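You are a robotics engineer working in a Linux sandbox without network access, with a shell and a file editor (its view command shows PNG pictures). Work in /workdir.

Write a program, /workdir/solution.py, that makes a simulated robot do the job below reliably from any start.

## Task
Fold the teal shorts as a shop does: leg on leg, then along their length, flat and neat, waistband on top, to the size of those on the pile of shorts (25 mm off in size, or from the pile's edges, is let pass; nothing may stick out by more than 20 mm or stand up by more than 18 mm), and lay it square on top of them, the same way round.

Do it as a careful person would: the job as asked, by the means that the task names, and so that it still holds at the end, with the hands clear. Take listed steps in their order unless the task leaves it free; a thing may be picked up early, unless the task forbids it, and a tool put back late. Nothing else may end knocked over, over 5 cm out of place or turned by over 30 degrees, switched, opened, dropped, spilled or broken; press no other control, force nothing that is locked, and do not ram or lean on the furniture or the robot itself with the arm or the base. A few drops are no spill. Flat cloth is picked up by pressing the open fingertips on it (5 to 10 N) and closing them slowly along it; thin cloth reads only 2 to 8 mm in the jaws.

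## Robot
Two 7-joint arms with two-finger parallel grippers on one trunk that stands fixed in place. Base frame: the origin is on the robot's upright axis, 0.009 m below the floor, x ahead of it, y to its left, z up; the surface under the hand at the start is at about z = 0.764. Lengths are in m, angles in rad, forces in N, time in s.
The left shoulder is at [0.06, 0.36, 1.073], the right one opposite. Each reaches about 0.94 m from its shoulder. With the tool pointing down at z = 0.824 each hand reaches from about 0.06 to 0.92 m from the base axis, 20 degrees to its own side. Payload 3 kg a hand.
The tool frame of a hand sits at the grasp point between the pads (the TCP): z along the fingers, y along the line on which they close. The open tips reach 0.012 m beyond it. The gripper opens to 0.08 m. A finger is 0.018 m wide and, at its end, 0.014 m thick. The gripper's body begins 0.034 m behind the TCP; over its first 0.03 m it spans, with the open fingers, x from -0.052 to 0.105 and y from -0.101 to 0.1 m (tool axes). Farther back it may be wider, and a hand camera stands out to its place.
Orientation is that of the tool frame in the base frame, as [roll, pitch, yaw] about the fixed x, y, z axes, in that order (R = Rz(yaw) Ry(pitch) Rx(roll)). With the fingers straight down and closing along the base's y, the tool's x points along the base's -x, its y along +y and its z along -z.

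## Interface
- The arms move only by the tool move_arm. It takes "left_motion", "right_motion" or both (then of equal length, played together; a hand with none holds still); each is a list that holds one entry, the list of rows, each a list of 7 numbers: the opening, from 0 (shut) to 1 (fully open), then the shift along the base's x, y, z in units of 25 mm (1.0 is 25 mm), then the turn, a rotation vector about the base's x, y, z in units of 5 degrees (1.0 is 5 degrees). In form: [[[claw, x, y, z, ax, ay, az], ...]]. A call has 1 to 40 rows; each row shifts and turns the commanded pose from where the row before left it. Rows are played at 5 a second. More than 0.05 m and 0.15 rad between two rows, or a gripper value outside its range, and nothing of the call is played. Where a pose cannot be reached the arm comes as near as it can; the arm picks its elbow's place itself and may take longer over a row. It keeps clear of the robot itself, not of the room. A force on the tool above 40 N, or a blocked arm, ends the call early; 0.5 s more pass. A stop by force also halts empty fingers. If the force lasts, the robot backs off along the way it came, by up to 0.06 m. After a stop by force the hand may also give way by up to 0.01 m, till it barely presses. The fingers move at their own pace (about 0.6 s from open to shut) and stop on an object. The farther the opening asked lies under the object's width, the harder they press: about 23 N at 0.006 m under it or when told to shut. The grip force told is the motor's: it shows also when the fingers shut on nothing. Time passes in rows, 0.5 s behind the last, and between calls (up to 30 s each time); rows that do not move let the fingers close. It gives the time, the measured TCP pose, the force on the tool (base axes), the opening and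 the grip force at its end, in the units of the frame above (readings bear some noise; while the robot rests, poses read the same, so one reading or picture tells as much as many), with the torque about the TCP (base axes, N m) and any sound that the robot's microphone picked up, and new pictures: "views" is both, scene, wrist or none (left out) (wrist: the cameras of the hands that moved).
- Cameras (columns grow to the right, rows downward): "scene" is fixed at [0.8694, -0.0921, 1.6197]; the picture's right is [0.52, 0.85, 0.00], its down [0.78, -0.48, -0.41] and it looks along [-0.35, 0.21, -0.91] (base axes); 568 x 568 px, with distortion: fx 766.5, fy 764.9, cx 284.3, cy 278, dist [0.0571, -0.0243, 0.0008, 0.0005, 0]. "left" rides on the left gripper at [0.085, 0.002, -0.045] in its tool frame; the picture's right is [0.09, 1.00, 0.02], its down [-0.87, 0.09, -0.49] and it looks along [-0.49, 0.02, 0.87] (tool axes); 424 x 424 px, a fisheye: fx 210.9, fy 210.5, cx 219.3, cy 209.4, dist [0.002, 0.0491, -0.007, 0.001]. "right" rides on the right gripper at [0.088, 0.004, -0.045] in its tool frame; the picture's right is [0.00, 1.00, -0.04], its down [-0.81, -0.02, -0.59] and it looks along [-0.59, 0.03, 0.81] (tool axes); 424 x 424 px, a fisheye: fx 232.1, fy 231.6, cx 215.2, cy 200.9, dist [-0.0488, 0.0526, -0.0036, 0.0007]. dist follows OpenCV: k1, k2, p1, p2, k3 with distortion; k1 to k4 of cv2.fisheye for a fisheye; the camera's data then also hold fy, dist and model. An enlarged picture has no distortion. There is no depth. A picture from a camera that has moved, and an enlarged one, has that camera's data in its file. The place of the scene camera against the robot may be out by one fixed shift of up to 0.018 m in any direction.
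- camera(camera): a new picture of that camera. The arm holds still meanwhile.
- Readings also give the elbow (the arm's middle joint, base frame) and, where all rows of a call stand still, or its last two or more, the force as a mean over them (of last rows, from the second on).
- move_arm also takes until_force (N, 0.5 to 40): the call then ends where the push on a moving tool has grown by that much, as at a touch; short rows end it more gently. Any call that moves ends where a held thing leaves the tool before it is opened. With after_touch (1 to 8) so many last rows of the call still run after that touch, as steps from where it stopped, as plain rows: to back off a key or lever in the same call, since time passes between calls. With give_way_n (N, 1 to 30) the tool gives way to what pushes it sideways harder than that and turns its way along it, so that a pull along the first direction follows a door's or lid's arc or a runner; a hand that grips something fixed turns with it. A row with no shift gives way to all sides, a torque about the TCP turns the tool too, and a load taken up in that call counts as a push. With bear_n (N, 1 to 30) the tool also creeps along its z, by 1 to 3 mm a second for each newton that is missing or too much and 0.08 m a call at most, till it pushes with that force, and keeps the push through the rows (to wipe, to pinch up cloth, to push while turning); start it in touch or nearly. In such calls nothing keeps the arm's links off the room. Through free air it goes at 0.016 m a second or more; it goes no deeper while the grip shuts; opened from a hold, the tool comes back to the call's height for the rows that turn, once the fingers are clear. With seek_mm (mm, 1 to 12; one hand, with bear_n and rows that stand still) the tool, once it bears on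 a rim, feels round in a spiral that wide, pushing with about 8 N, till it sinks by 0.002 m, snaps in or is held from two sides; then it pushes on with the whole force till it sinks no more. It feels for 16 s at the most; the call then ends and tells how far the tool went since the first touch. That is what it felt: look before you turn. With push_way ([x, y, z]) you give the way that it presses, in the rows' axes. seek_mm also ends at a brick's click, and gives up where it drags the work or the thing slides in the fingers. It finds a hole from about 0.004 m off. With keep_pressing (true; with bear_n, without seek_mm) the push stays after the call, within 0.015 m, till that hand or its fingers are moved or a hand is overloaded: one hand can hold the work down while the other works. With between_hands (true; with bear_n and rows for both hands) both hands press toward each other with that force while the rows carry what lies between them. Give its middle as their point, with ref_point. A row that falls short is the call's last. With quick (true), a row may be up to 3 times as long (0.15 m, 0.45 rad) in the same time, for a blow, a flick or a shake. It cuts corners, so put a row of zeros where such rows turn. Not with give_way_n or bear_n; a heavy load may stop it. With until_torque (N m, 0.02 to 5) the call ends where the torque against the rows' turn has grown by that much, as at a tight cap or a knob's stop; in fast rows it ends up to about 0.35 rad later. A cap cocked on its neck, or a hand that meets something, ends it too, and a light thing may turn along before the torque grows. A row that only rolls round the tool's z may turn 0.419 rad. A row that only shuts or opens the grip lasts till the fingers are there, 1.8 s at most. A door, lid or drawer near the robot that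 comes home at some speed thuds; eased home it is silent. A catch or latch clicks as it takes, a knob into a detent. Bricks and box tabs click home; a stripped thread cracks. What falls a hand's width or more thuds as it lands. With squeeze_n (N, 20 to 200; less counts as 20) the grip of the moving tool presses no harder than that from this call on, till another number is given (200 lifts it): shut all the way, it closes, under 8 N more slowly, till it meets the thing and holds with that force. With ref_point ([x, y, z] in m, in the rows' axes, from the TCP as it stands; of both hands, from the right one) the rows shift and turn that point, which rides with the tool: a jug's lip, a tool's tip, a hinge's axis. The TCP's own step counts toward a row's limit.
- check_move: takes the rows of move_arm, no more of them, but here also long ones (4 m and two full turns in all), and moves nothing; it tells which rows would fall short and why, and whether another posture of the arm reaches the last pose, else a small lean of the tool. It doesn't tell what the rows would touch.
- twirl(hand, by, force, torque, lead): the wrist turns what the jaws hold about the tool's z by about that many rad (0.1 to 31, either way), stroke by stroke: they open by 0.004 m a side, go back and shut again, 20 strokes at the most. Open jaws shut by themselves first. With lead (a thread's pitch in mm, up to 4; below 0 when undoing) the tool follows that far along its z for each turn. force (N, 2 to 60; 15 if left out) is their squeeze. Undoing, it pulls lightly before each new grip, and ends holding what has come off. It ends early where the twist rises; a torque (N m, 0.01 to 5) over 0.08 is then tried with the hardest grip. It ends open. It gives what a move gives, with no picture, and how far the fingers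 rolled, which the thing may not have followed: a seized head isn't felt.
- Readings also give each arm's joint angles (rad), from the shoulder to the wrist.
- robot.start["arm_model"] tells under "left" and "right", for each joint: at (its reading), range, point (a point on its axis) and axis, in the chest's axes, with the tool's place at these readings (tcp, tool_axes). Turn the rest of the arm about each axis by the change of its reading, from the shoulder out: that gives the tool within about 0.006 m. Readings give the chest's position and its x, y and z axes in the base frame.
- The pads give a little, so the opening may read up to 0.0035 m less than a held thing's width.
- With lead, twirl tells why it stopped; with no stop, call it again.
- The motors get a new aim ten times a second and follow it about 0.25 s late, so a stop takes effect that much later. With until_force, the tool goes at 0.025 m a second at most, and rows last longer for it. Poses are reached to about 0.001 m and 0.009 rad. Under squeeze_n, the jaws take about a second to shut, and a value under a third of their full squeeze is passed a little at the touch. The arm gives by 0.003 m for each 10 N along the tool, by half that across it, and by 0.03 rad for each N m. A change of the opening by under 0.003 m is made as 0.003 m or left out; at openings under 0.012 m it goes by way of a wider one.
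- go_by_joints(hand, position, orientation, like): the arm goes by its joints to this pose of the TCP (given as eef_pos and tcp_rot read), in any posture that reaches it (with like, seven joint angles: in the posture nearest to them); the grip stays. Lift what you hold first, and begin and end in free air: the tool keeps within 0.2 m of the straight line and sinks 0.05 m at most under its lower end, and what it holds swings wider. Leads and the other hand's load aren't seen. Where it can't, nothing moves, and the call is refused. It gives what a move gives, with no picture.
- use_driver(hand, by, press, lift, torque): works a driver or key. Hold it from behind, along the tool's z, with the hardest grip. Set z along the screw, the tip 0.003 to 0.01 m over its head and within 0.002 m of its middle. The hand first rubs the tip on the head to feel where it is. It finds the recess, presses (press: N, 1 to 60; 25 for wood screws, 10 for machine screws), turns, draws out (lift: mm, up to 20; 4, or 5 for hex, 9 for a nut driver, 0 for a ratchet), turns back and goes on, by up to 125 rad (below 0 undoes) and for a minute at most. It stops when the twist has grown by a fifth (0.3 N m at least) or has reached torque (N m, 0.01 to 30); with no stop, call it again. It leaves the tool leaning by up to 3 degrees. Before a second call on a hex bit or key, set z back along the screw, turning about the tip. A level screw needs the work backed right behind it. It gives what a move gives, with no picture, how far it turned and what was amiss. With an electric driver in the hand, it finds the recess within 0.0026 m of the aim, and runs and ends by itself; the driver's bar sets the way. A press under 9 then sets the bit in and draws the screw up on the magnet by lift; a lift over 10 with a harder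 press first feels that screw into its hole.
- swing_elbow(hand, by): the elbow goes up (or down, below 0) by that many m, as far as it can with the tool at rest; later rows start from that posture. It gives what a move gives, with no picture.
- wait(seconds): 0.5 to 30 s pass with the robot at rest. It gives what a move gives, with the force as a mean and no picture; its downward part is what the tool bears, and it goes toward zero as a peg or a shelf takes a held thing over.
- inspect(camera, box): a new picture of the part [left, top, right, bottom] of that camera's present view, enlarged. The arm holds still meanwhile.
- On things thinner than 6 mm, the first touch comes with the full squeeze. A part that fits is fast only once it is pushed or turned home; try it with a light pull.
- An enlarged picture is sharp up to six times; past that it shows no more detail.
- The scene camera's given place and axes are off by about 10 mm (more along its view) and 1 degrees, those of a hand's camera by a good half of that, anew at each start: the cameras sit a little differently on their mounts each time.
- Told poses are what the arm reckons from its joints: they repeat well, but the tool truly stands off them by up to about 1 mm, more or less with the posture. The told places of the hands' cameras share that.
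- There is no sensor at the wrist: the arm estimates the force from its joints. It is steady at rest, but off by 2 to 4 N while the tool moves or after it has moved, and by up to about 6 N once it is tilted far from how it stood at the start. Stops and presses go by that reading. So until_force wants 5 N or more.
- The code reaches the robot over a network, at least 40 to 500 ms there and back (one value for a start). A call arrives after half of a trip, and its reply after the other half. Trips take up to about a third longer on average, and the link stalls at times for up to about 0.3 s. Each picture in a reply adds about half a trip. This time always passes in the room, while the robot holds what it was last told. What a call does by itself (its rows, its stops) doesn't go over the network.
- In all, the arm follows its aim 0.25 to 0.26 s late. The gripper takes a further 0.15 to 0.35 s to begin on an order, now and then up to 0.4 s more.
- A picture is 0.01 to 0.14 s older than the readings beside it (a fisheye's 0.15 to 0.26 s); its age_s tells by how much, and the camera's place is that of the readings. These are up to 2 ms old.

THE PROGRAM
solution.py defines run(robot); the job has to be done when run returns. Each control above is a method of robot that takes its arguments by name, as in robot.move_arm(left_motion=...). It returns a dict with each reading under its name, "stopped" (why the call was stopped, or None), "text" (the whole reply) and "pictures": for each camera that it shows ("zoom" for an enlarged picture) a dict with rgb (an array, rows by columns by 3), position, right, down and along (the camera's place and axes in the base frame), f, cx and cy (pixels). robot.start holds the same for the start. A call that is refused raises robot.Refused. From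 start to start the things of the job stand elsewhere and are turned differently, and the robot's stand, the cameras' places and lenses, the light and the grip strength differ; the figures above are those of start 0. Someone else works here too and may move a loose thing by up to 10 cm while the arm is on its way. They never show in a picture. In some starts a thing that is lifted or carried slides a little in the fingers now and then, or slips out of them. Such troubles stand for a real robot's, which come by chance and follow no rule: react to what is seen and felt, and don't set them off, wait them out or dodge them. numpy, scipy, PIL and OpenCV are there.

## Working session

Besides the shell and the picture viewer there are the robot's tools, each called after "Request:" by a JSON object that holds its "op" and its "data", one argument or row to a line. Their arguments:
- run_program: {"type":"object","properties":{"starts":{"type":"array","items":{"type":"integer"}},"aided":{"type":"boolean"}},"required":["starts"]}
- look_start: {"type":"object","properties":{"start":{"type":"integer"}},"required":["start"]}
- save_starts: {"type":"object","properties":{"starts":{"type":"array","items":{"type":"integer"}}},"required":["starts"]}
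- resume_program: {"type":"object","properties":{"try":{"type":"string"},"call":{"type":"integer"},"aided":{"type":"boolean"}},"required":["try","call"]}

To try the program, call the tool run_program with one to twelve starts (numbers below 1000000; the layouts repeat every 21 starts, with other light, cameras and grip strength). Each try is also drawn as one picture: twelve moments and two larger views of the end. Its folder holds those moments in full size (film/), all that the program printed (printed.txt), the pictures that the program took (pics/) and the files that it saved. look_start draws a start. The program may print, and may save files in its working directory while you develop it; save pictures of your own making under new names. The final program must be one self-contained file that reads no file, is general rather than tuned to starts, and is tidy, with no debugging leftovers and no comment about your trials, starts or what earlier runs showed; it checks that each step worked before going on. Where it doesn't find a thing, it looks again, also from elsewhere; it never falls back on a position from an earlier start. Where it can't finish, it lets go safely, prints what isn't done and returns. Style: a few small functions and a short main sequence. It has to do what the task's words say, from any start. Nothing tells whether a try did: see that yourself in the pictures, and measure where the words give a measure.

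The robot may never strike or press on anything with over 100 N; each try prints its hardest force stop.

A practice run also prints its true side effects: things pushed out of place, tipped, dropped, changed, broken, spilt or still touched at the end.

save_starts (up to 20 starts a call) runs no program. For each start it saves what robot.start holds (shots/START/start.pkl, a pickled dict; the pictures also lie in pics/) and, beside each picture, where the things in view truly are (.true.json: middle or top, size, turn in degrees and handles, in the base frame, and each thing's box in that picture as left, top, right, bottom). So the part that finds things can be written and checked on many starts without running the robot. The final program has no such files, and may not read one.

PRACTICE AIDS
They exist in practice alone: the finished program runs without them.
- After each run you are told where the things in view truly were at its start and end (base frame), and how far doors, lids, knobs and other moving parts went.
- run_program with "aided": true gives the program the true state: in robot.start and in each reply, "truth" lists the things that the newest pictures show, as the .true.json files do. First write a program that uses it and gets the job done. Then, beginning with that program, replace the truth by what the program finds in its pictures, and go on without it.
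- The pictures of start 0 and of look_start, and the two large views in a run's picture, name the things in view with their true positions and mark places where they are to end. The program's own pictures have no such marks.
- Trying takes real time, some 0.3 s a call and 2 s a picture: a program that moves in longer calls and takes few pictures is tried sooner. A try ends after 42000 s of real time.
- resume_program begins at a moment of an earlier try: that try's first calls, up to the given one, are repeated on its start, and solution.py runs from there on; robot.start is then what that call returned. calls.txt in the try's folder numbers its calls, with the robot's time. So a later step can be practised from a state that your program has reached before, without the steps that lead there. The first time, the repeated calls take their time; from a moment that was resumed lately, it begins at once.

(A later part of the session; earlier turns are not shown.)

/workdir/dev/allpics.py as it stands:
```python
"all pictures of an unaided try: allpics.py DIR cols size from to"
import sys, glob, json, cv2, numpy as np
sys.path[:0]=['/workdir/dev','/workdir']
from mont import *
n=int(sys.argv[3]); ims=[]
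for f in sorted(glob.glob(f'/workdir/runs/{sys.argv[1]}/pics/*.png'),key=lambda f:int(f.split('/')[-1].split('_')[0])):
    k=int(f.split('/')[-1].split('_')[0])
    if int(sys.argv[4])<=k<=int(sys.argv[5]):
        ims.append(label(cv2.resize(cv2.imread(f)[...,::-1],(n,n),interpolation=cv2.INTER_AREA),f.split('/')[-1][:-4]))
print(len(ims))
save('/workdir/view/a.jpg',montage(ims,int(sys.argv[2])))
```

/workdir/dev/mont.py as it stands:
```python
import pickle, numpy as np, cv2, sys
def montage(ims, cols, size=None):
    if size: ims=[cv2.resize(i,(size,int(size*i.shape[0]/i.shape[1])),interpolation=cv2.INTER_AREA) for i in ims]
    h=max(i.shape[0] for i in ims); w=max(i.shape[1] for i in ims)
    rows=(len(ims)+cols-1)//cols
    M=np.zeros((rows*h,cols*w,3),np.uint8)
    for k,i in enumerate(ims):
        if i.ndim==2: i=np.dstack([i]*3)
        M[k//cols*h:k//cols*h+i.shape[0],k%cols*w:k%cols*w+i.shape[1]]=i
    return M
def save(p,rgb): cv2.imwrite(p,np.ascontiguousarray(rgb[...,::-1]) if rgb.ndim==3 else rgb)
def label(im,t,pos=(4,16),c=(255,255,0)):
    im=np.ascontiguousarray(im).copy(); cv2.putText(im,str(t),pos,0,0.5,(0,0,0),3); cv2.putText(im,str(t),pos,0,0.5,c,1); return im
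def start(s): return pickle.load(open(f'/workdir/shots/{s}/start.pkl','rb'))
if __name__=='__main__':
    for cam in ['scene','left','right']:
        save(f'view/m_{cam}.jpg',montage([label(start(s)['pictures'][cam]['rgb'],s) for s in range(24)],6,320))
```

Request:
{"op": "run_program", "data": {
  "starts": [168,169,170,171,172,173,174,175,176,177,178,179]
}}

```text
start 168: the program ran to its end; ended at 451 s after 178 calls; force stops 0; side effects: none; picture: runs/088_start168/film.png
truly, at the start (base frame, m): teal shorts middle [0.714, 0.171, 0.796], its own corners (two of the hem, then the upper outer ends) [[0.661, 0.204, 0.765], [0.694, 0.098, 0.765], [0.673, 0.078, 0.789], [0.618, 0.202, 0.768]], the middle of its top edge [0.716, 0.085, 0.809], 19% lying open; folded beige shorts middle [0.74, -0.243, 0.787]; folded blue shorts middle [0.736, -0.25, 0.771]
truly, at the end (base frame, m): teal shorts middle [0.728, -0.234, 0.802], its own corners (two of the hem, then the upper outer ends) [[0.793, -0.352, 0.798], [0.815, -0.39, 0.797], [0.887, -0.276, 0.802], [0.861, -0.289, 0.81]], the middle of its top edge [0.874, -0.111, 0.811], 31% lying open; folded beige shorts middle [0.739, -0.244, 0.785]; folded blue shorts middle [0.736, -0.25, 0.771]
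The teal shorts lie folded on the pile, within 7 mm of its edges.

start 169: the program ran to its end; ended at 457 s after 181 calls; force stops 0; side effects: none; picture: runs/088_start169/film.png
truly, at the start (base frame, m): teal shorts middle [0.695, 0.125, 0.778], its own corners (two of the hem, then the upper outer ends) [[0.644, 0.16, 0.747], [0.673, 0.052, 0.747], [0.651, 0.033, 0.772], [0.601, 0.159, 0.751]], the middle of its top edge [0.694, 0.039, 0.791], 19% lying open; folded beige shorts middle [0.712, -0.297, 0.769]; folded blue shorts middle [0.708, -0.304, 0.754]
truly, at the end (base frame, m): teal shorts middle [0.704, -0.29, 0.784], its own corners (two of the hem, then the upper outer ends) [[0.804, -0.41, 0.775], [0.82, -0.424, 0.78], [0.864, -0.322, 0.778], [0.85, -0.314, 0.794]], the middle of its top edge [0.819, -0.136, 0.776], 30% lying open; folded beige shorts middle [0.711, -0.297, 0.767]; folded blue shorts middle [0.708, -0.304, 0.753]
The teal shorts lie folded on the pile, within 11 mm of its edges.

start 170: the program ran to its end; ended at 402 s after 178 calls; force stops 0; side effects: none; picture: runs/088_start170/film.png
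truly, at the start (base frame, m): teal shorts middle [0.72, 0.203, 0.794], its own corners (two of the hem, then the upper outer ends) [[0.67, 0.241, 0.763], [0.694, 0.132, 0.763], [0.671, 0.114, 0.788], [0.627, 0.242, 0.767]], the middle of its top edge [0.714, 0.117, 0.808], 19% lying open; folded beige shorts middle [0.72, -0.212, 0.785]; folded blue shorts middle [0.715, -0.218, 0.77]
truly, at the end (base frame, m): teal shorts middle [0.711, -0.207, 0.8], its own corners (two of the hem, then the upper outer ends) [[0.778, -0.342, 0.794], [0.803, -0.353, 0.803], [0.878, -0.237, 0.783], [0.864, -0.235, 0.802]], the middle of its top edge [0.848, -0.056, 0.804], 31% lying open; folded beige shorts middle [0.718, -0.212, 0.784]; folded blue shorts middle [0.715, -0.218, 0.769]
The teal shorts lie folded on the pile, within 9 mm of its edges.

start 171: the program ran to its end; ended at 408 s after 181 calls; force stops 0; side effects: none; picture: runs/088_start171/film.png
truly, at the start (base frame, m): teal shorts middle [0.692, 0.186, 0.792], its own corners (two of the hem, then the upper outer ends) [[0.642, 0.224, 0.761], [0.665, 0.115, 0.761], [0.643, 0.097, 0.785], [0.599, 0.226, 0.764]], the middle of its top edge [0.686, 0.1, 0.805], 19% lying open; folded beige shorts middle [0.673, -0.227, 0.783]; folded blue shorts middle [0.669, -0.233, 0.768]
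truly, at the end (base frame, m): teal shorts middle [0.662, -0.214, 0.798], its own corners (two of the hem, then the upper outer ends) [[0.76, -0.366, 0.797], [0.769, -0.366, 0.802], [0.82, -0.231, 0.795], [0.802, -0.237, 0.803]], the middle of its top edge [0.781, -0.061, 0.802], 30% lying open; folded beige shorts middle [0.671, -0.226, 0.781]; folded blue shorts middle [0.668, -0.234, 0.767]
The teal shorts lie folded on the pile, within 10 mm of its edges.

start 172: the simulator could not run this start; take another

start 173: the program ran to its end; ended at 498 s after 189 calls; force stops 0; side effects: none; picture: runs/088_start173/film.png
truly, at the start (base frame, m): teal shorts middle [0.698, 0.176, 0.777], its own corners (two of the hem, then the upper outer ends) [[0.652, 0.218, 0.747], [0.665, 0.107, 0.747], [0.641, 0.092, 0.771], [0.61, 0.224, 0.75]], the middle of its top edge [0.684, 0.091, 0.791], 19% lying open; folded beige shorts middle [0.662, -0.231, 0.769]; folded blue shorts middle [0.656, -0.237, 0.753]
truly, at the end (base frame, m): teal shorts middle [0.653, -0.223, 0.784], its own corners (two of the hem, then the upper outer ends) [[0.701, -0.379, 0.778], [0.737, -0.379, 0.785], [0.805, -0.273, 0.785], [0.781, -0.277, 0.792]], the middle of its top edge [0.799, -0.112, 0.793], 32% lying open; folded beige shorts middle [0.66, -0.229, 0.767]; folded blue shorts middle [0.656, -0.237, 0.753]
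The teal shorts lie folded on the pile, within 9 mm of its edges.

start 174: the program ran to its end; ended at 410 s after 176 calls; force stops 0; side effects: none; picture: runs/088_start174/film.png
truly, at the start (base frame, m): teal shorts middle [0.708, 0.166, 0.785], its own corners (two of the hem, then the upper outer ends) [[0.658, 0.203, 0.754], [0.684, 0.094, 0.754], [0.662, 0.076, 0.778], [0.615, 0.203, 0.757]], the middle of its top edge [0.705, 0.08, 0.798], 19% lying open; folded beige shorts middle [0.695, -0.255, 0.776]; folded blue shorts middle [0.691, -0.261, 0.76]
truly, at the end (base frame, m): teal shorts middle [0.684, -0.247, 0.789], its own corners (two of the hem, then the upper outer ends) [[0.77, -0.397, 0.785], [0.78, -0.383, 0.793], [0.849, -0.276, 0.771], [0.835, -0.289, 0.788]], the middle of its top edge [0.812, -0.118, 0.786], 31% lying open; folded beige shorts middle [0.694, -0.255, 0.774]; folded blue shorts middle [0.691, -0.261, 0.76]
The teal shorts lie folded on the pile, within 7 mm of its edges.

start 175: the program ran to its end; ended at 404 s after 178 calls; force stops 0; side effects: none; picture: runs/088_start175/film.png
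truly, at the start (base frame, m): teal shorts middle [0.697, 0.209, 0.785], its own corners (two of the hem, then the upper outer ends) [[0.644, 0.243, 0.754], [0.677, 0.136, 0.754], [0.657, 0.117, 0.778], [0.601, 0.24, 0.757]], the middle of its top edge [0.699, 0.123, 0.798], 19% lying open; folded beige shorts middle [0.726, -0.21, 0.776]; folded blue shorts middle [0.722, -0.216, 0.761]
truly, at the end (base frame, m): teal shorts middle [0.722, -0.203, 0.79], its own corners (two of the hem, then the upper outer ends) [[0.804, -0.362, 0.779], [0.824, -0.358, 0.785], [0.867, -0.248, 0.775], [0.855, -0.257, 0.79]], the middle of its top edge [0.857, -0.077, 0.795], 31% lying open; folded beige shorts middle [0.725, -0.21, 0.775]; folded blue shorts middle [0.722, -0.216, 0.76]
The teal shorts lie folded on the pile, within 7 mm of its edges.

start 176: the program ran to its end; ended at 672 s after 283 calls; force stops 0; side effects: none; picture: runs/088_start176/film.png
truly, at the start (base frame, m): teal shorts middle [0.713, 0.219, 0.792], its own corners (two of the hem, then the upper outer ends) [[0.666, 0.26, 0.761], [0.682, 0.15, 0.761], [0.658, 0.134, 0.785], [0.623, 0.265, 0.764]], the middle of its top edge [0.701, 0.133, 0.805], 19% lying open; folded beige shorts middle [0.656, -0.197, 0.783]; folded blue shorts middle [0.651, -0.202, 0.767]
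truly, at the end (base frame, m): teal shorts middle [0.648, -0.185, 0.797], its own corners (two of the hem, then the upper outer ends) [[0.719, -0.339, 0.797], [0.692, -0.369, 0.794], [0.794, -0.252, 0.798], [0.767, -0.257, 0.803]], the middle of its top edge [0.803, -0.075, 0.8], 30% lying open; folded beige shorts middle [0.655, -0.196, 0.781]; folded blue shorts middle [0.651, -0.202, 0.767]
A step has not worked: too much of the shorts hangs over the edge
A step has not worked: too much of the shorts hangs over the edge
The teal shorts lie folded on the pile, within 5 mm of its edges.

start 177: the program ran to its end; ended at 398 s after 178 calls; force stops 0; side effects: none; picture: runs/088_start177/film.png
truly, at the start (base frame, m): teal shorts middle [0.71, 0.169, 0.793], its own corners (two of the hem, then the upper outer ends) [[0.658, 0.204, 0.762], [0.688, 0.096, 0.762], [0.666, 0.077, 0.786], [0.615, 0.203, 0.765]], the middle of its top edge [0.709, 0.083, 0.806], 19% lying open; folded beige shorts middle [0.725, -0.24, 0.784]; folded blue shorts middle [0.721, -0.247, 0.768]
truly, at the end (base frame, m): teal shorts middle [0.718, -0.238, 0.799], its own corners (two of the hem, then the upper outer ends) [[0.792, -0.372, 0.792], [0.819, -0.361, 0.802], [0.863, -0.277, 0.793], [0.856, -0.285, 0.803]], the middle of its top edge [0.852, -0.099, 0.805], 31% lying open; folded beige shorts middle [0.725, -0.24, 0.783]; folded blue shorts middle [0.721, -0.246, 0.768]
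The teal shorts lie folded on the pile, within 5 mm of its edges.

start 178: the program ran to its end; ended at 422 s after 178 calls; force stops 0; side effects: none; picture: runs/088_start178/film.png
truly, at the start (base frame, m): teal shorts middle [0.73, 0.245, 0.782], its own corners (two of the hem, then the upper outer ends) [[0.678, 0.28, 0.751], [0.707, 0.172, 0.751], [0.686, 0.154, 0.776], [0.635, 0.279, 0.755]], the middle of its top edge [0.729, 0.159, 0.795], 19% lying open; folded beige shorts middle [0.738, -0.166, 0.773]; folded blue shorts middle [0.734, -0.173, 0.758]
truly, at the end (base frame, m): teal shorts middle [0.725, -0.169, 0.788], its own corners (two of the hem, then the upper outer ends) [[0.805, -0.264, 0.783], [0.836, -0.32, 0.782], [0.882, -0.199, 0.787], [0.859, -0.186, 0.8]], the middle of its top edge [0.838, -0.012, 0.785], 30% lying open; folded beige shorts middle [0.737, -0.166, 0.772]; folded blue shorts middle [0.734, -0.173, 0.757]
The teal shorts lie folded on the pile, within 11 mm of its edges.

start 179: the program ran to its end; ended at 441 s after 178 calls; force stops 0; side effects: none; picture: runs/088_start179/film.png
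truly, at the start (base frame, m): teal shorts middle [0.717, 0.238, 0.796], its own corners (two of the hem, then the upper outer ends) [[0.668, 0.276, 0.765], [0.691, 0.167, 0.765], [0.669, 0.149, 0.79], [0.625, 0.278, 0.769]], the middle of its top edge [0.712, 0.152, 0.809], 19% lying open; folded beige shorts middle [0.716, -0.176, 0.787]; folded blue shorts middle [0.712, -0.182, 0.772]
truly, at the end (base frame, m): teal shorts middle [0.703, -0.168, 0.802], its own corners (two of the hem, then the upper outer ends) [[0.799, -0.323, 0.797], [0.825, -0.258, 0.807], [0.845, -0.187, 0.797], [0.856, -0.201, 0.8]], the middle of its top edge [0.817, -0.026, 0.799], 32% lying open; folded beige shorts middle [0.715, -0.176, 0.786]; folded blue shorts middle [0.712, -0.182, 0.771]
The teal shorts lie folded on the pile, within 10 mm of its edges.
```

```bash
cd /workdir; ls runs | grep 088; ls runs/088_start172 2>/dev/null; cat dev/ends.py; cat dev/state.py; python dev/ends.py 088
```

```text
088_start168
088_start169
088_start170
088_start171
088_start172
088_start173
088_start174
088_start175
088_start176
088_start177
088_start178
088_start179
pics
printed.txt
solution.py
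"end pictures of unaided runs: ends.py RUN"
import sys, glob, json, cv2, numpy as np
sys.path[:0]=['/workdir/dev','/workdir']
from mont import *
ims=[]
for d in sorted(glob.glob(f'/workdir/runs/{sys.argv[1]}_start*'),key=lambda d:int(d.split('start')[1])):
    f=sorted(glob.glob(d+'/pics/*_right.png'),key=lambda f:int(f.split('/')[-1].split('_')[0]))[-1]
    im=cv2.imread(f)[...,::-1][10:280,80:350]
    ims.append(label(cv2.resize(im,(450,450),interpolation=cv2.INTER_CUBIC),d.split('start')[1]))
save('/workdir/view/a.jpg',montage(ims,4))
import sys,json,pickle,glob; sys.path[:0]=['/workdir/dev','/workdir']
from solution import *
from mont import *
def pic(f):
    p={k:(np.array(v) if isinstance(v,list) else v) for k,v in json.load(open(f+'.json')).items()}; p['rgb']=cv2.imread(f+'.png')[...,::-1]; p['n']=f[-9:]; return p
def state(d,table=None):
    F=[f[:-5] for f in sorted(glob.glob(d+'/pics/*right.json'))][1:]
    P=[pic(f) for f in F]
    i=[k for k,p in enumerate(P) if abs(p['right'][1])>0.9][0]
    table=table or P[i-1]['position'][2]-0.3-0.048
    class A: pile=find_pile(P[i-1],table+PILE_HEIGHT)[0]
    slip,l=slip_between(P[i:i+2],at(on_pile(A,0.015,-0.255),table+PILE_HEIGHT)); err=tool(0).inv().apply(slip/2)
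    Q=[dict(p,position=p['position']-tool(90).apply(err)) for p in P]
    j=[k for k,p in enumerate(P) if abs(p['position'][2]-P[i-1]['position'][2])<0.004 and abs(p['right'][0])>0.9][-1]
    return table,err,find_pile(Q[j],table+PILE_HEIGHT)[0],Q[j],Q[j+1:]
if __name__=='__main__':
    ims=[]
    for d in sorted(glob.glob(f'/workdir/runs/{sys.argv[1]}_start*')):
        table,err,pile,p0,ends=state(d)
        R=[]
        for p in (ends[0],ends[-1]):
            q=unplaced(points_of(teal_patch(p,level(table+PILE_HEIGHT+0.012))),pile)
            R.append((1e3*(np.percentile(q,[0.2,99.8],axis=0)-BOUNDS)).round().astype(int).ravel().tolist())
        print(d[-3:],pile.round(3),R,[int(1e3*(q[abs(q[:,1]-y)<0.01,0].max()-0.265)) for y in(-0.03,-0.09,-0.15)])
        a,b=np.meshgrid(np.arange(0.31,-0.045,-0.0008),np.arange(0.035,-0.335,-0.0008),indexing='ij')
        g=np.dstack([placed(np.dstack([a,b]),pile),np.full(a.shape,table+PILE_HEIGHT+0.012)])
        im=cv2.remap(np.ascontiguousarray(ends[-1]['rgb']),project(ends[-1],g),None,cv2.INTER_CUBIC)
        cv2.polylines(im,[((np.array([0.035,0.31])-FOLDED[:,::-1])/0.0008).astype(np.int32)],True,(255,255,0),1)
        ims.append(label(im,d[-3:]))
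    save('/workdir/view/a.jpg',montage(ims,4))
```

View /workdir/view/a.jpg

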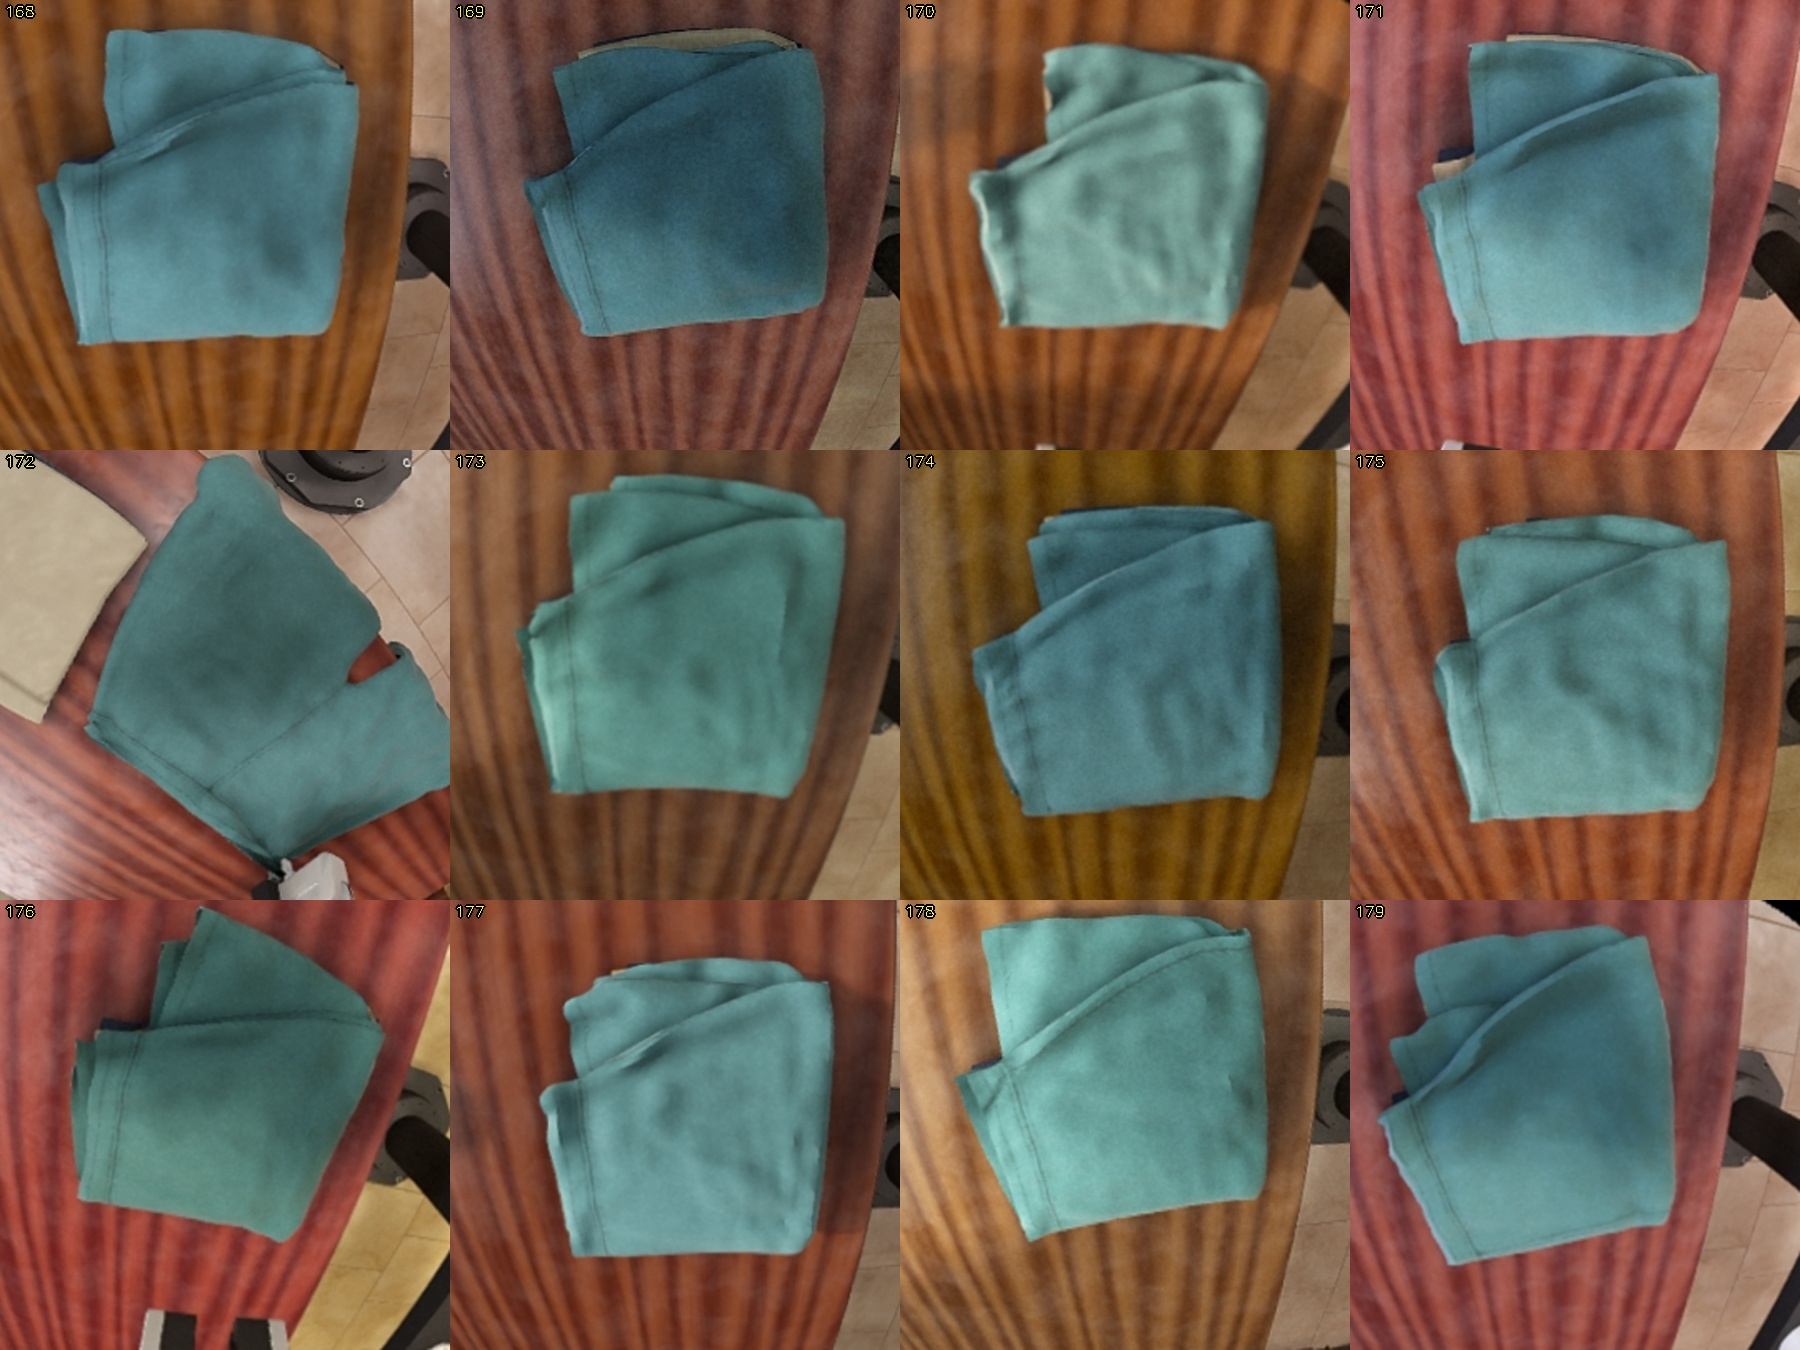

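```bash
cd /workdir && cat runs/088_start172/printed.txt; ls -l --time-style=full-iso runs/088_start172/pics/*.png | tail -6 | awk '{print $7,$9}'; ls -l --time-style=full-iso runs/088_start172/ | awk '{print $7,$9}'; ls -l --time-style=full-iso runs/088_start178/pics/*.png | tail -14 | awk '{print $7,$9}'; python dev/allpics.py 088_start172 4 420 85 400
```

```text
A step has not worked: the shorts do not lie square on the pile
00:00:00.000000000 runs/088_start172/pics/320_left.png
00:00:00.000000000 runs/088_start172/pics/321_right.png
00:00:00.000000000 runs/088_start172/pics/334_right.png
00:00:00.000000000 runs/088_start172/pics/342_left.png
00:00:00.000000000 runs/088_start172/pics/344_left.png
00:00:00.000000000 runs/088_start172/pics/346_left.png
 
19:44:16.831292528 pics
19:25:57.613899779 printed.txt
18:17:53.445482264 solution.py
00:00:00.000000000 runs/088_start178/pics/092_left.png
00:00:00.000000000 runs/088_start178/pics/093_right.png
00:00:00.000000000 runs/088_start178/pics/107_right.png
00:00:00.000000000 runs/088_start178/pics/113_left.png
00:00:00.000000000 runs/088_start178/pics/115_left.png
00:00:00.000000000 runs/088_start178/pics/117_left.png
00:00:00.000000000 runs/088_start178/pics/136_left.png
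00:00:00.000000000 runs/088_start178/pics/151_left.png
00:00:00.000000000 runs/088_start178/pics/168_left.png
00:00:00.000000000 runs/088_start178/pics/177_right.png
00:00:00.000000000 runs/088_start178/pics/180_left.png
00:00:00.000000000 runs/088_start178/pics/198_right.png
00:00:00.000000000 runs/088_start178/pics/212_right.png
00:00:00.000000000 runs/088_start178/pics/214_right.png
38
```

View /workdir/view/a.jpg

```text
read_image /workdir/view/a.jpg failed: ret.returncode=1, ret.stderr=b'convert: the picture is 1680x4200 pixels; each side may be at most 4096\n'
```

```bash
cd /workdir && python dev/allpics.py 088_start172 7 270 105 400
```

```text
35
```

View /workdir/view/a.jpg

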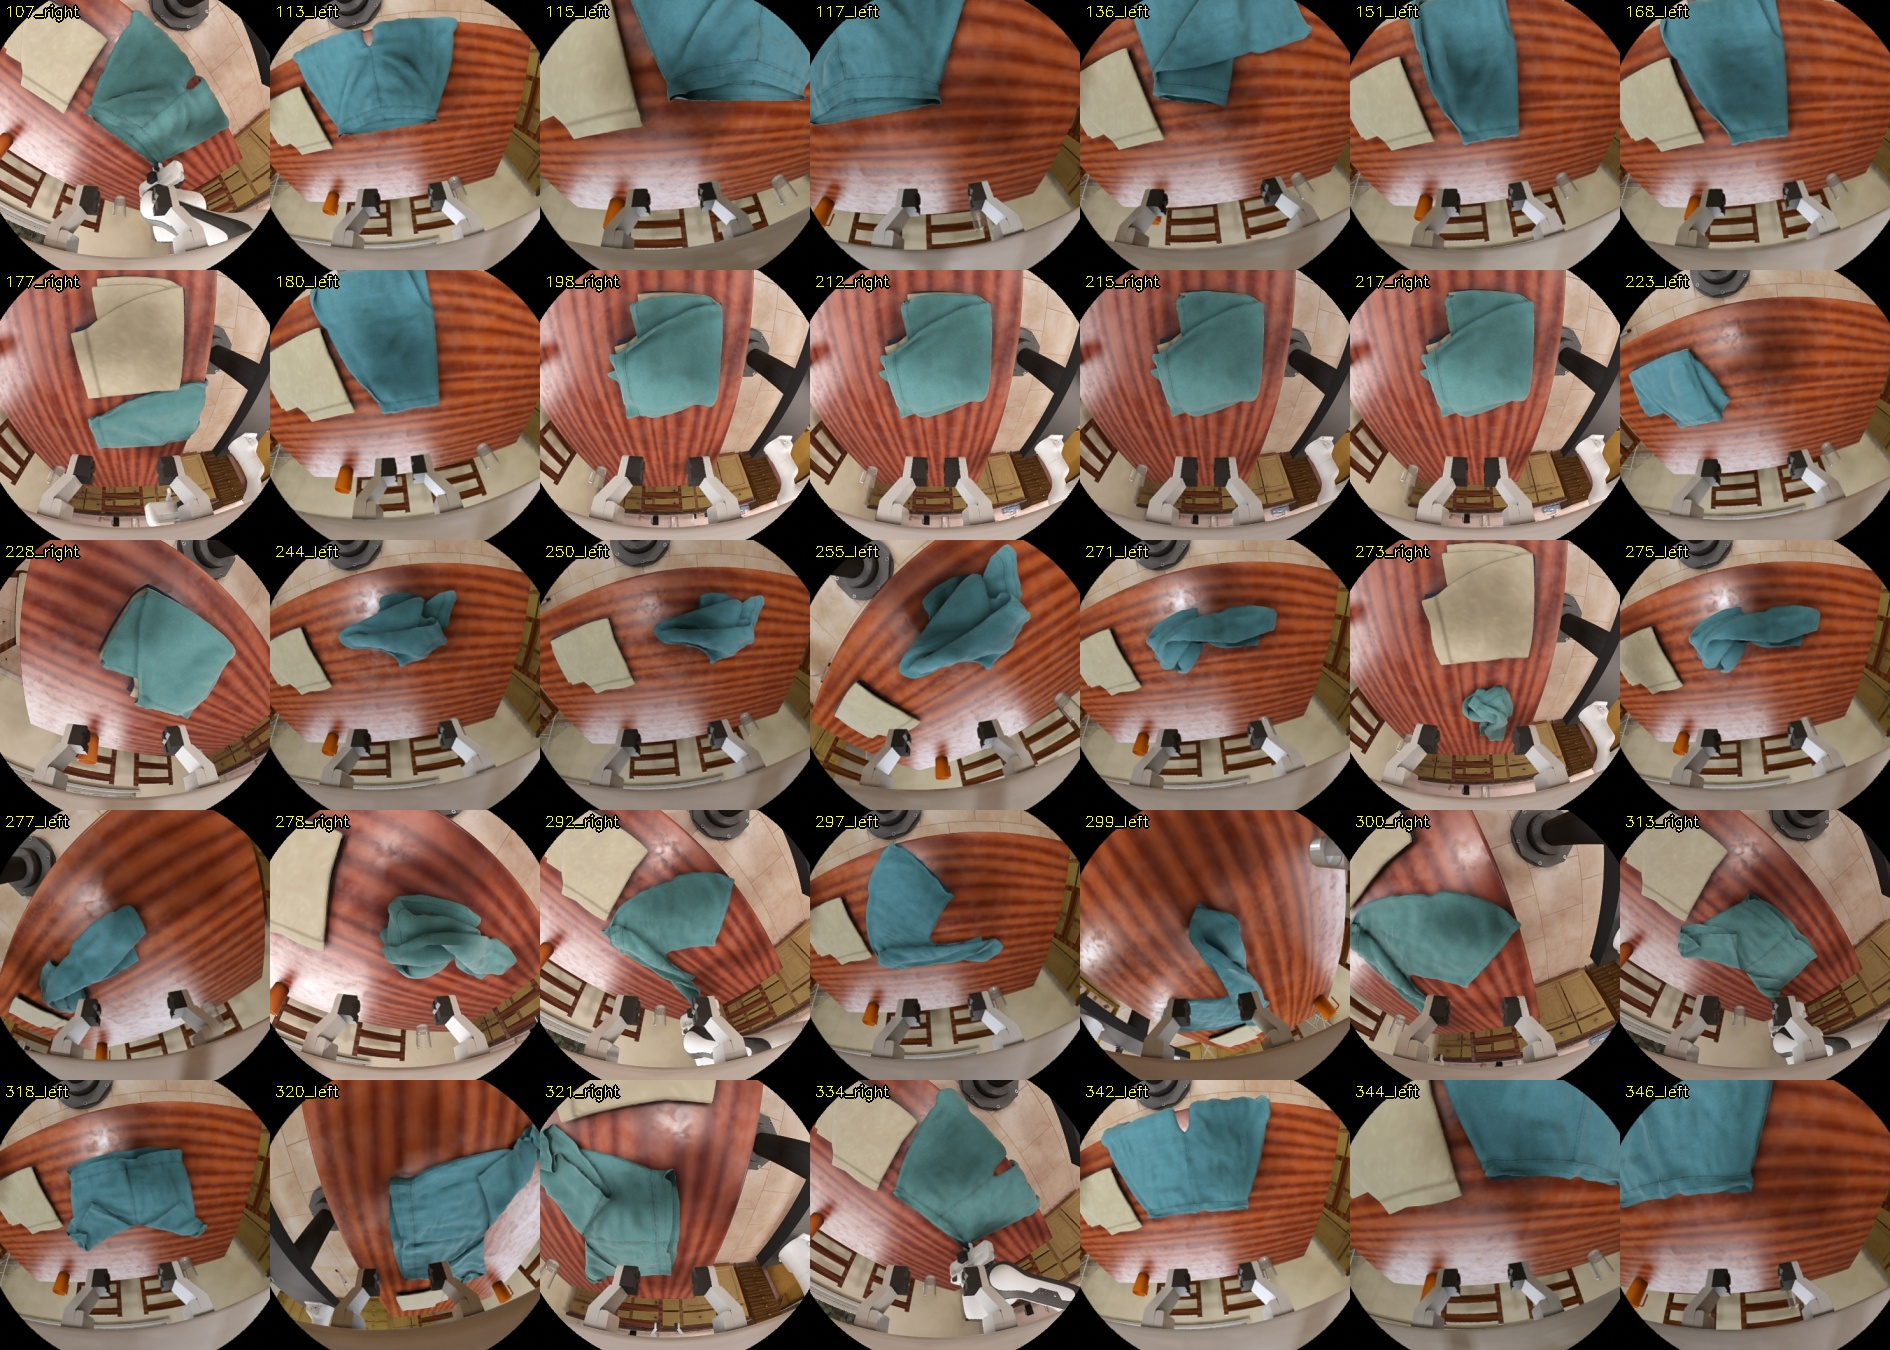

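Request:
{"op": "run_program", "data": {
  "starts": [172,180,181,182,183,184,185,186,187,188,214,220]
}}

```text
start 172: the program ran to its end; ended at 546 s after 218 calls; force stops 0; side effects: none; picture: runs/089_start172/film.png
truly, at the start (base frame, m): teal shorts middle [0.704, 0.277, 0.777], its own corners (two of the hem, then the upper outer ends) [[0.652, 0.312, 0.746], [0.682, 0.205, 0.747], [0.66, 0.186, 0.771], [0.609, 0.311, 0.75]], the middle of its top edge [0.703, 0.191, 0.791], 19% lying open; folded beige shorts middle [0.724, -0.132, 0.768]; folded blue shorts middle [0.72, -0.138, 0.753]
truly, at the end (base frame, m): teal shorts middle [0.719, -0.124, 0.784], its own corners (two of the hem, then the upper outer ends) [[0.8, -0.263, 0.777], [0.825, -0.27, 0.777], [0.875, -0.15, 0.771], [0.861, -0.157, 0.792]], the middle of its top edge [0.848, 0.023, 0.791], 31% lying open; folded beige shorts middle [0.723, -0.132, 0.767]; folded blue shorts middle [0.72, -0.138, 0.753]
The teal shorts lie folded on the pile, within 9 mm of its edges.

start 180: the program ran to its end; ended at 1346 s after 670 calls; force stops 0; side effects: none; picture: runs/089_start180/film.png
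truly, at the start (base frame, m): teal shorts middle [0.661, 0.285, 0.785], its own corners (two of the hem, then the upper outer ends) [[0.61, 0.321, 0.754], [0.637, 0.213, 0.754], [0.615, 0.194, 0.778], [0.567, 0.321, 0.757]], the middle of its top edge [0.658, 0.199, 0.798], 19% lying open; folded beige shorts middle [0.646, -0.132, 0.776]; folded blue shorts middle [0.642, -0.139, 0.76]
truly, at the end (base frame, m): teal shorts middle [0.56, 0.221, 0.752], its own corners (two of the hem, then the upper outer ends) [[0.389, 0.2, 0.617], [0.41, 0.041, 0.667], [0.803, 0.12, 0.763], [0.695, 0.215, 0.763]], the middle of its top edge [0.788, 0.294, 0.762], 49% lying open
A step has not worked: the legs do not lie on each other
A step has not worked: the shorts lie out of reach
A step has not worked: the shorts have not unfurled
A step has not worked: the shorts have not unfurled
A step has not worked: the shorts have not unfurled
A step has not worked: the shorts have not unfurled
A step has not worked: a pose is out of reach
A step has not worked: stopped in row 7 (right hand): the held thing left the tool; the commanded pose is now the measured one
A step has not worked: there is no room to pinch the corners
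A step has not worked: the shorts lie out of reach
A step has not worked: too much of the shorts hangs over the edge
A step has not worked: the legs do not lie on each other
Not done: the teal shorts do not lie neatly folded on the pile.

start 181: the program ran to its end; ended at 446 s after 198 calls; force stops 0; side effects: none; picture: runs/089_start181/film.png
truly, at the start (base frame, m): teal shorts middle [0.708, 0.164, 0.794], its own corners (two of the hem, then the upper outer ends) [[0.66, 0.205, 0.763], [0.677, 0.095, 0.763], [0.654, 0.078, 0.787], [0.618, 0.209, 0.766]], the middle of its top edge [0.697, 0.079, 0.807], 19% lying open; folded beige shorts middle [0.678, -0.238, 0.785]; folded blue shorts middle [0.673, -0.244, 0.77]
truly, at the end (base frame, m): teal shorts middle [0.67, -0.229, 0.8], its own corners (two of the hem, then the upper outer ends) [[0.75, -0.386, 0.796], [0.769, -0.361, 0.807], [0.822, -0.258, 0.794], [0.806, -0.285, 0.8]], the middle of its top edge [0.801, -0.103, 0.812], 31% lying open; folded beige shorts middle [0.676, -0.236, 0.783]; folded blue shorts middle [0.673, -0.244, 0.769]
The teal shorts lie folded on the pile, within 7 mm of its edges.

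start 182: the program ran to its end; ended at 953 s after 387 calls; force stops 0; side effects: none; picture: runs/089_start182/film.png
truly, at the start (base frame, m): teal shorts middle [0.682, 0.299, 0.784], its own corners (two of the hem, then the upper outer ends) [[0.631, 0.335, 0.753], [0.659, 0.227, 0.753], [0.638, 0.209, 0.778], [0.588, 0.335, 0.757]], the middle of its top edge [0.68, 0.213, 0.798], 19% lying open; folded beige shorts middle [0.706, -0.125, 0.775]; folded blue shorts middle [0.701, -0.131, 0.76]
truly, at the end (base frame, m): teal shorts middle [0.698, -0.121, 0.79], its own corners (two of the hem, then the upper outer ends) [[0.788, -0.289, 0.794], [0.762, -0.291, 0.785], [0.841, -0.169, 0.798], [0.84, -0.168, 0.78]], the middle of its top edge [0.844, 0.007, 0.788], 31% lying open; folded beige shorts middle [0.704, -0.123, 0.774]; folded blue shorts middle [0.701, -0.131, 0.759]
A step has not worked: the legs do not lie on each other
A step has not worked: the cloth slipped out of the fingers
The teal shorts lie folded on the pile, within 10 mm of its edges.

start 183: the program ran to its end; ended at 423 s after 185 calls; force stops 0; side effects: none; picture: runs/089_start183/film.png
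truly, at the start (base frame, m): teal shorts middle [0.735, 0.173, 0.785], its own corners (two of the hem, then the upper outer ends) [[0.682, 0.207, 0.754], [0.714, 0.1, 0.754], [0.693, 0.081, 0.779], [0.639, 0.205, 0.758]], the middle of its top edge [0.736, 0.087, 0.799], 19% lying open; folded beige shorts middle [0.762, -0.229, 0.776]; folded blue shorts middle [0.758, -0.235, 0.761]
truly, at the end (base frame, m): teal shorts middle [0.749, -0.221, 0.791], its own corners (two of the hem, then the upper outer ends) [[0.821, -0.336, 0.778], [0.859, -0.362, 0.79], [0.903, -0.237, 0.786], [0.901, -0.256, 0.792]], the middle of its top edge [0.875, -0.073, 0.8], 30% lying open; folded beige shorts middle [0.761, -0.23, 0.774]; folded blue shorts middle [0.758, -0.236, 0.76]
The teal shorts lie folded on the pile, within 15 mm of its edges.

start 184: the program ran to its end; ended at 444 s after 181 calls; force stops 0; side effects: none; picture: runs/089_start184/film.png
truly, at the start (base frame, m): teal shorts middle [0.738, 0.159, 0.779], its own corners (two of the hem, then the upper outer ends) [[0.689, 0.199, 0.748], [0.71, 0.089, 0.748], [0.687, 0.072, 0.773], [0.646, 0.201, 0.752]], the middle of its top edge [0.73, 0.074, 0.792], 19% lying open; folded beige shorts middle [0.726, -0.261, 0.77]; folded blue shorts middle [0.722, -0.268, 0.755]
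truly, at the end (base frame, m): teal shorts middle [0.711, -0.245, 0.785], its own corners (two of the hem, then the upper outer ends) [[0.786, -0.388, 0.776], [0.798, -0.404, 0.777], [0.883, -0.262, 0.775], [0.855, -0.267, 0.785]], the middle of its top edge [0.844, -0.095, 0.787], 30% lying open; folded beige shorts middle [0.725, -0.262, 0.769]; folded blue shorts middle [0.722, -0.268, 0.754]
The teal shorts lie folded on the pile, within 10 mm of its edges.

start 185: the program ran to its end; ended at 438 s after 178 calls; force stops 0; side effects: none; picture: runs/089_start185/film.png
truly, at the start (base frame, m): teal shorts middle [0.727, 0.288, 0.784], its own corners (two of the hem, then the upper outer ends) [[0.674, 0.322, 0.753], [0.706, 0.215, 0.753], [0.685, 0.196, 0.778], [0.631, 0.32, 0.757]], the middle of its top edge [0.728, 0.202, 0.797], 19% lying open; folded beige shorts middle [0.738, -0.134, 0.775]; folded blue shorts middle [0.733, -0.14, 0.76]
truly, at the end (base frame, m): teal shorts middle [0.724, -0.13, 0.79], its own corners (two of the hem, then the upper outer ends) [[0.792, -0.288, 0.782], [0.823, -0.264, 0.788], [0.88, -0.163, 0.787], [0.871, -0.181, 0.792]], the middle of its top edge [0.858, 0.006, 0.79], 31% lying open; folded beige shorts middle [0.737, -0.134, 0.774]; folded blue shorts middle [0.734, -0.14, 0.759]
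The teal shorts lie folded on the pile, within 10 mm of its edges.

start 186: the program ran to its end; ended at 470 s after 189 calls; force stops 0; side effects: none; picture: runs/089_start186/film.png
truly, at the start (base frame, m): teal shorts middle [0.738, 0.183, 0.781], its own corners (two of the hem, then the upper outer ends) [[0.692, 0.226, 0.75], [0.705, 0.115, 0.75], [0.681, 0.1, 0.774], [0.65, 0.232, 0.753]], the middle of its top edge [0.724, 0.098, 0.794], 19% lying open; folded beige shorts middle [0.682, -0.231, 0.772]; folded blue shorts middle [0.677, -0.237, 0.756]
truly, at the end (base frame, m): teal shorts middle [0.677, -0.212, 0.786], its own corners (two of the hem, then the upper outer ends) [[0.715, -0.371, 0.781], [0.738, -0.372, 0.791], [0.839, -0.259, 0.77], [0.812, -0.271, 0.777]], the middle of its top edge [0.825, -0.102, 0.778], 32% lying open; folded beige shorts middle [0.68, -0.231, 0.77]; folded blue shorts middle [0.676, -0.237, 0.756]
The teal shorts lie folded on the pile, within 9 mm of its edges.

start 187: the program ran to its end; ended at 417 s after 178 calls; force stops 0; side effects: none; picture: runs/089_start187/film.png
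truly, at the start (base frame, m): teal shorts middle [0.718, 0.178, 0.777], its own corners (two of the hem, then the upper outer ends) [[0.667, 0.214, 0.746], [0.695, 0.106, 0.746], [0.674, 0.087, 0.771], [0.624, 0.214, 0.75]], the middle of its top edge [0.716, 0.092, 0.79], 19% lying open; folded beige shorts middle [0.739, -0.234, 0.768]; folded blue shorts middle [0.735, -0.24, 0.753]
truly, at the end (base frame, m): teal shorts middle [0.724, -0.231, 0.783], its own corners (two of the hem, then the upper outer ends) [[0.816, -0.358, 0.777], [0.835, -0.383, 0.776], [0.883, -0.254, 0.784], [0.853, -0.251, 0.787]], the middle of its top edge [0.836, -0.074, 0.782], 30% lying open; folded beige shorts middle [0.739, -0.234, 0.767]; folded blue shorts middle [0.735, -0.24, 0.752]
The teal shorts lie folded on the pile, within 9 mm of its edges.

start 188: the program ran to its end; ended at 454 s after 178 calls; force stops 0; side effects: none; picture: runs/089_start188/film.png
truly, at the start (base frame, m): teal shorts middle [0.733, 0.234, 0.788], its own corners (two of the hem, then the upper outer ends) [[0.682, 0.27, 0.757], [0.709, 0.162, 0.757], [0.687, 0.144, 0.781], [0.639, 0.271, 0.76]], the middle of its top edge [0.73, 0.148, 0.801], 19% lying open; folded beige shorts middle [0.747, -0.193, 0.779]; folded blue shorts middle [0.743, -0.2, 0.763]
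truly, at the end (base frame, m): teal shorts middle [0.738, -0.199, 0.794], its own corners (two of the hem, then the upper outer ends) [[0.804, -0.342, 0.786], [0.817, -0.351, 0.801], [0.905, -0.212, 0.792], [0.886, -0.229, 0.801]], the middle of its top edge [0.87, -0.048, 0.803], 31% lying open; folded beige shorts middle [0.746, -0.194, 0.777]; folded blue shorts middle [0.743, -0.2, 0.763]
The teal shorts lie folded on the pile, within 14 mm of its edges.

start 214: the program ran to its end; ended at 450 s after 178 calls; force stops 0; side effects: none; picture: runs/089_start214/film.png
truly, at the start (base frame, m): teal shorts middle [0.704, 0.277, 0.777], its own corners (two of the hem, then the upper outer ends) [[0.652, 0.312, 0.746], [0.682, 0.205, 0.747], [0.66, 0.186, 0.771], [0.609, 0.311, 0.75]], the middle of its top edge [0.703, 0.191, 0.791], 19% lying open; folded beige shorts middle [0.724, -0.132, 0.768]; folded blue shorts middle [0.72, -0.138, 0.753]
truly, at the end (base frame, m): teal shorts middle [0.711, -0.131, 0.783], its own corners (two of the hem, then the upper outer ends) [[0.778, -0.265, 0.778], [0.784, -0.298, 0.785], [0.877, -0.158, 0.78], [0.859, -0.171, 0.793]], the middle of its top edge [0.849, 0.011, 0.784], 31% lying open; folded beige shorts middle [0.724, -0.132, 0.767]; folded blue shorts middle [0.72, -0.138, 0.753]
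The teal shorts lie folded on the pile, within 11 mm of its edges.

start 220: the program ran to its end; ended at 452 s after 178 calls; force stops 0; side effects: none; picture: runs/089_start220/film.png
truly, at the start (base frame, m): teal shorts middle [0.73, 0.245, 0.782], its own corners (two of the hem, then the upper outer ends) [[0.678, 0.28, 0.751], [0.707, 0.172, 0.751], [0.686, 0.154, 0.776], [0.635, 0.279, 0.755]], the middle of its top edge [0.729, 0.159, 0.795], 19% lying open; folded beige shorts middle [0.738, -0.166, 0.773]; folded blue shorts middle [0.734, -0.173, 0.758]
truly, at the end (base frame, m): teal shorts middle [0.724, -0.169, 0.789], its own corners (two of the hem, then the upper outer ends) [[0.784, -0.303, 0.786], [0.813, -0.324, 0.781], [0.89, -0.189, 0.785], [0.872, -0.188, 0.801]], the middle of its top edge [0.849, -0.008, 0.797], 31% lying open; folded beige shorts middle [0.737, -0.166, 0.772]; folded blue shorts middle [0.734, -0.173, 0.757]
The teal shorts lie folded on the pile, within 14 mm of its edges.
```

```bash
cd /workdir; python dev/ends.py 089; cp view/a.jpg view/b.jpg; python dev/allpics.py 089_start180 8 235 100 420
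```

```text
55
```

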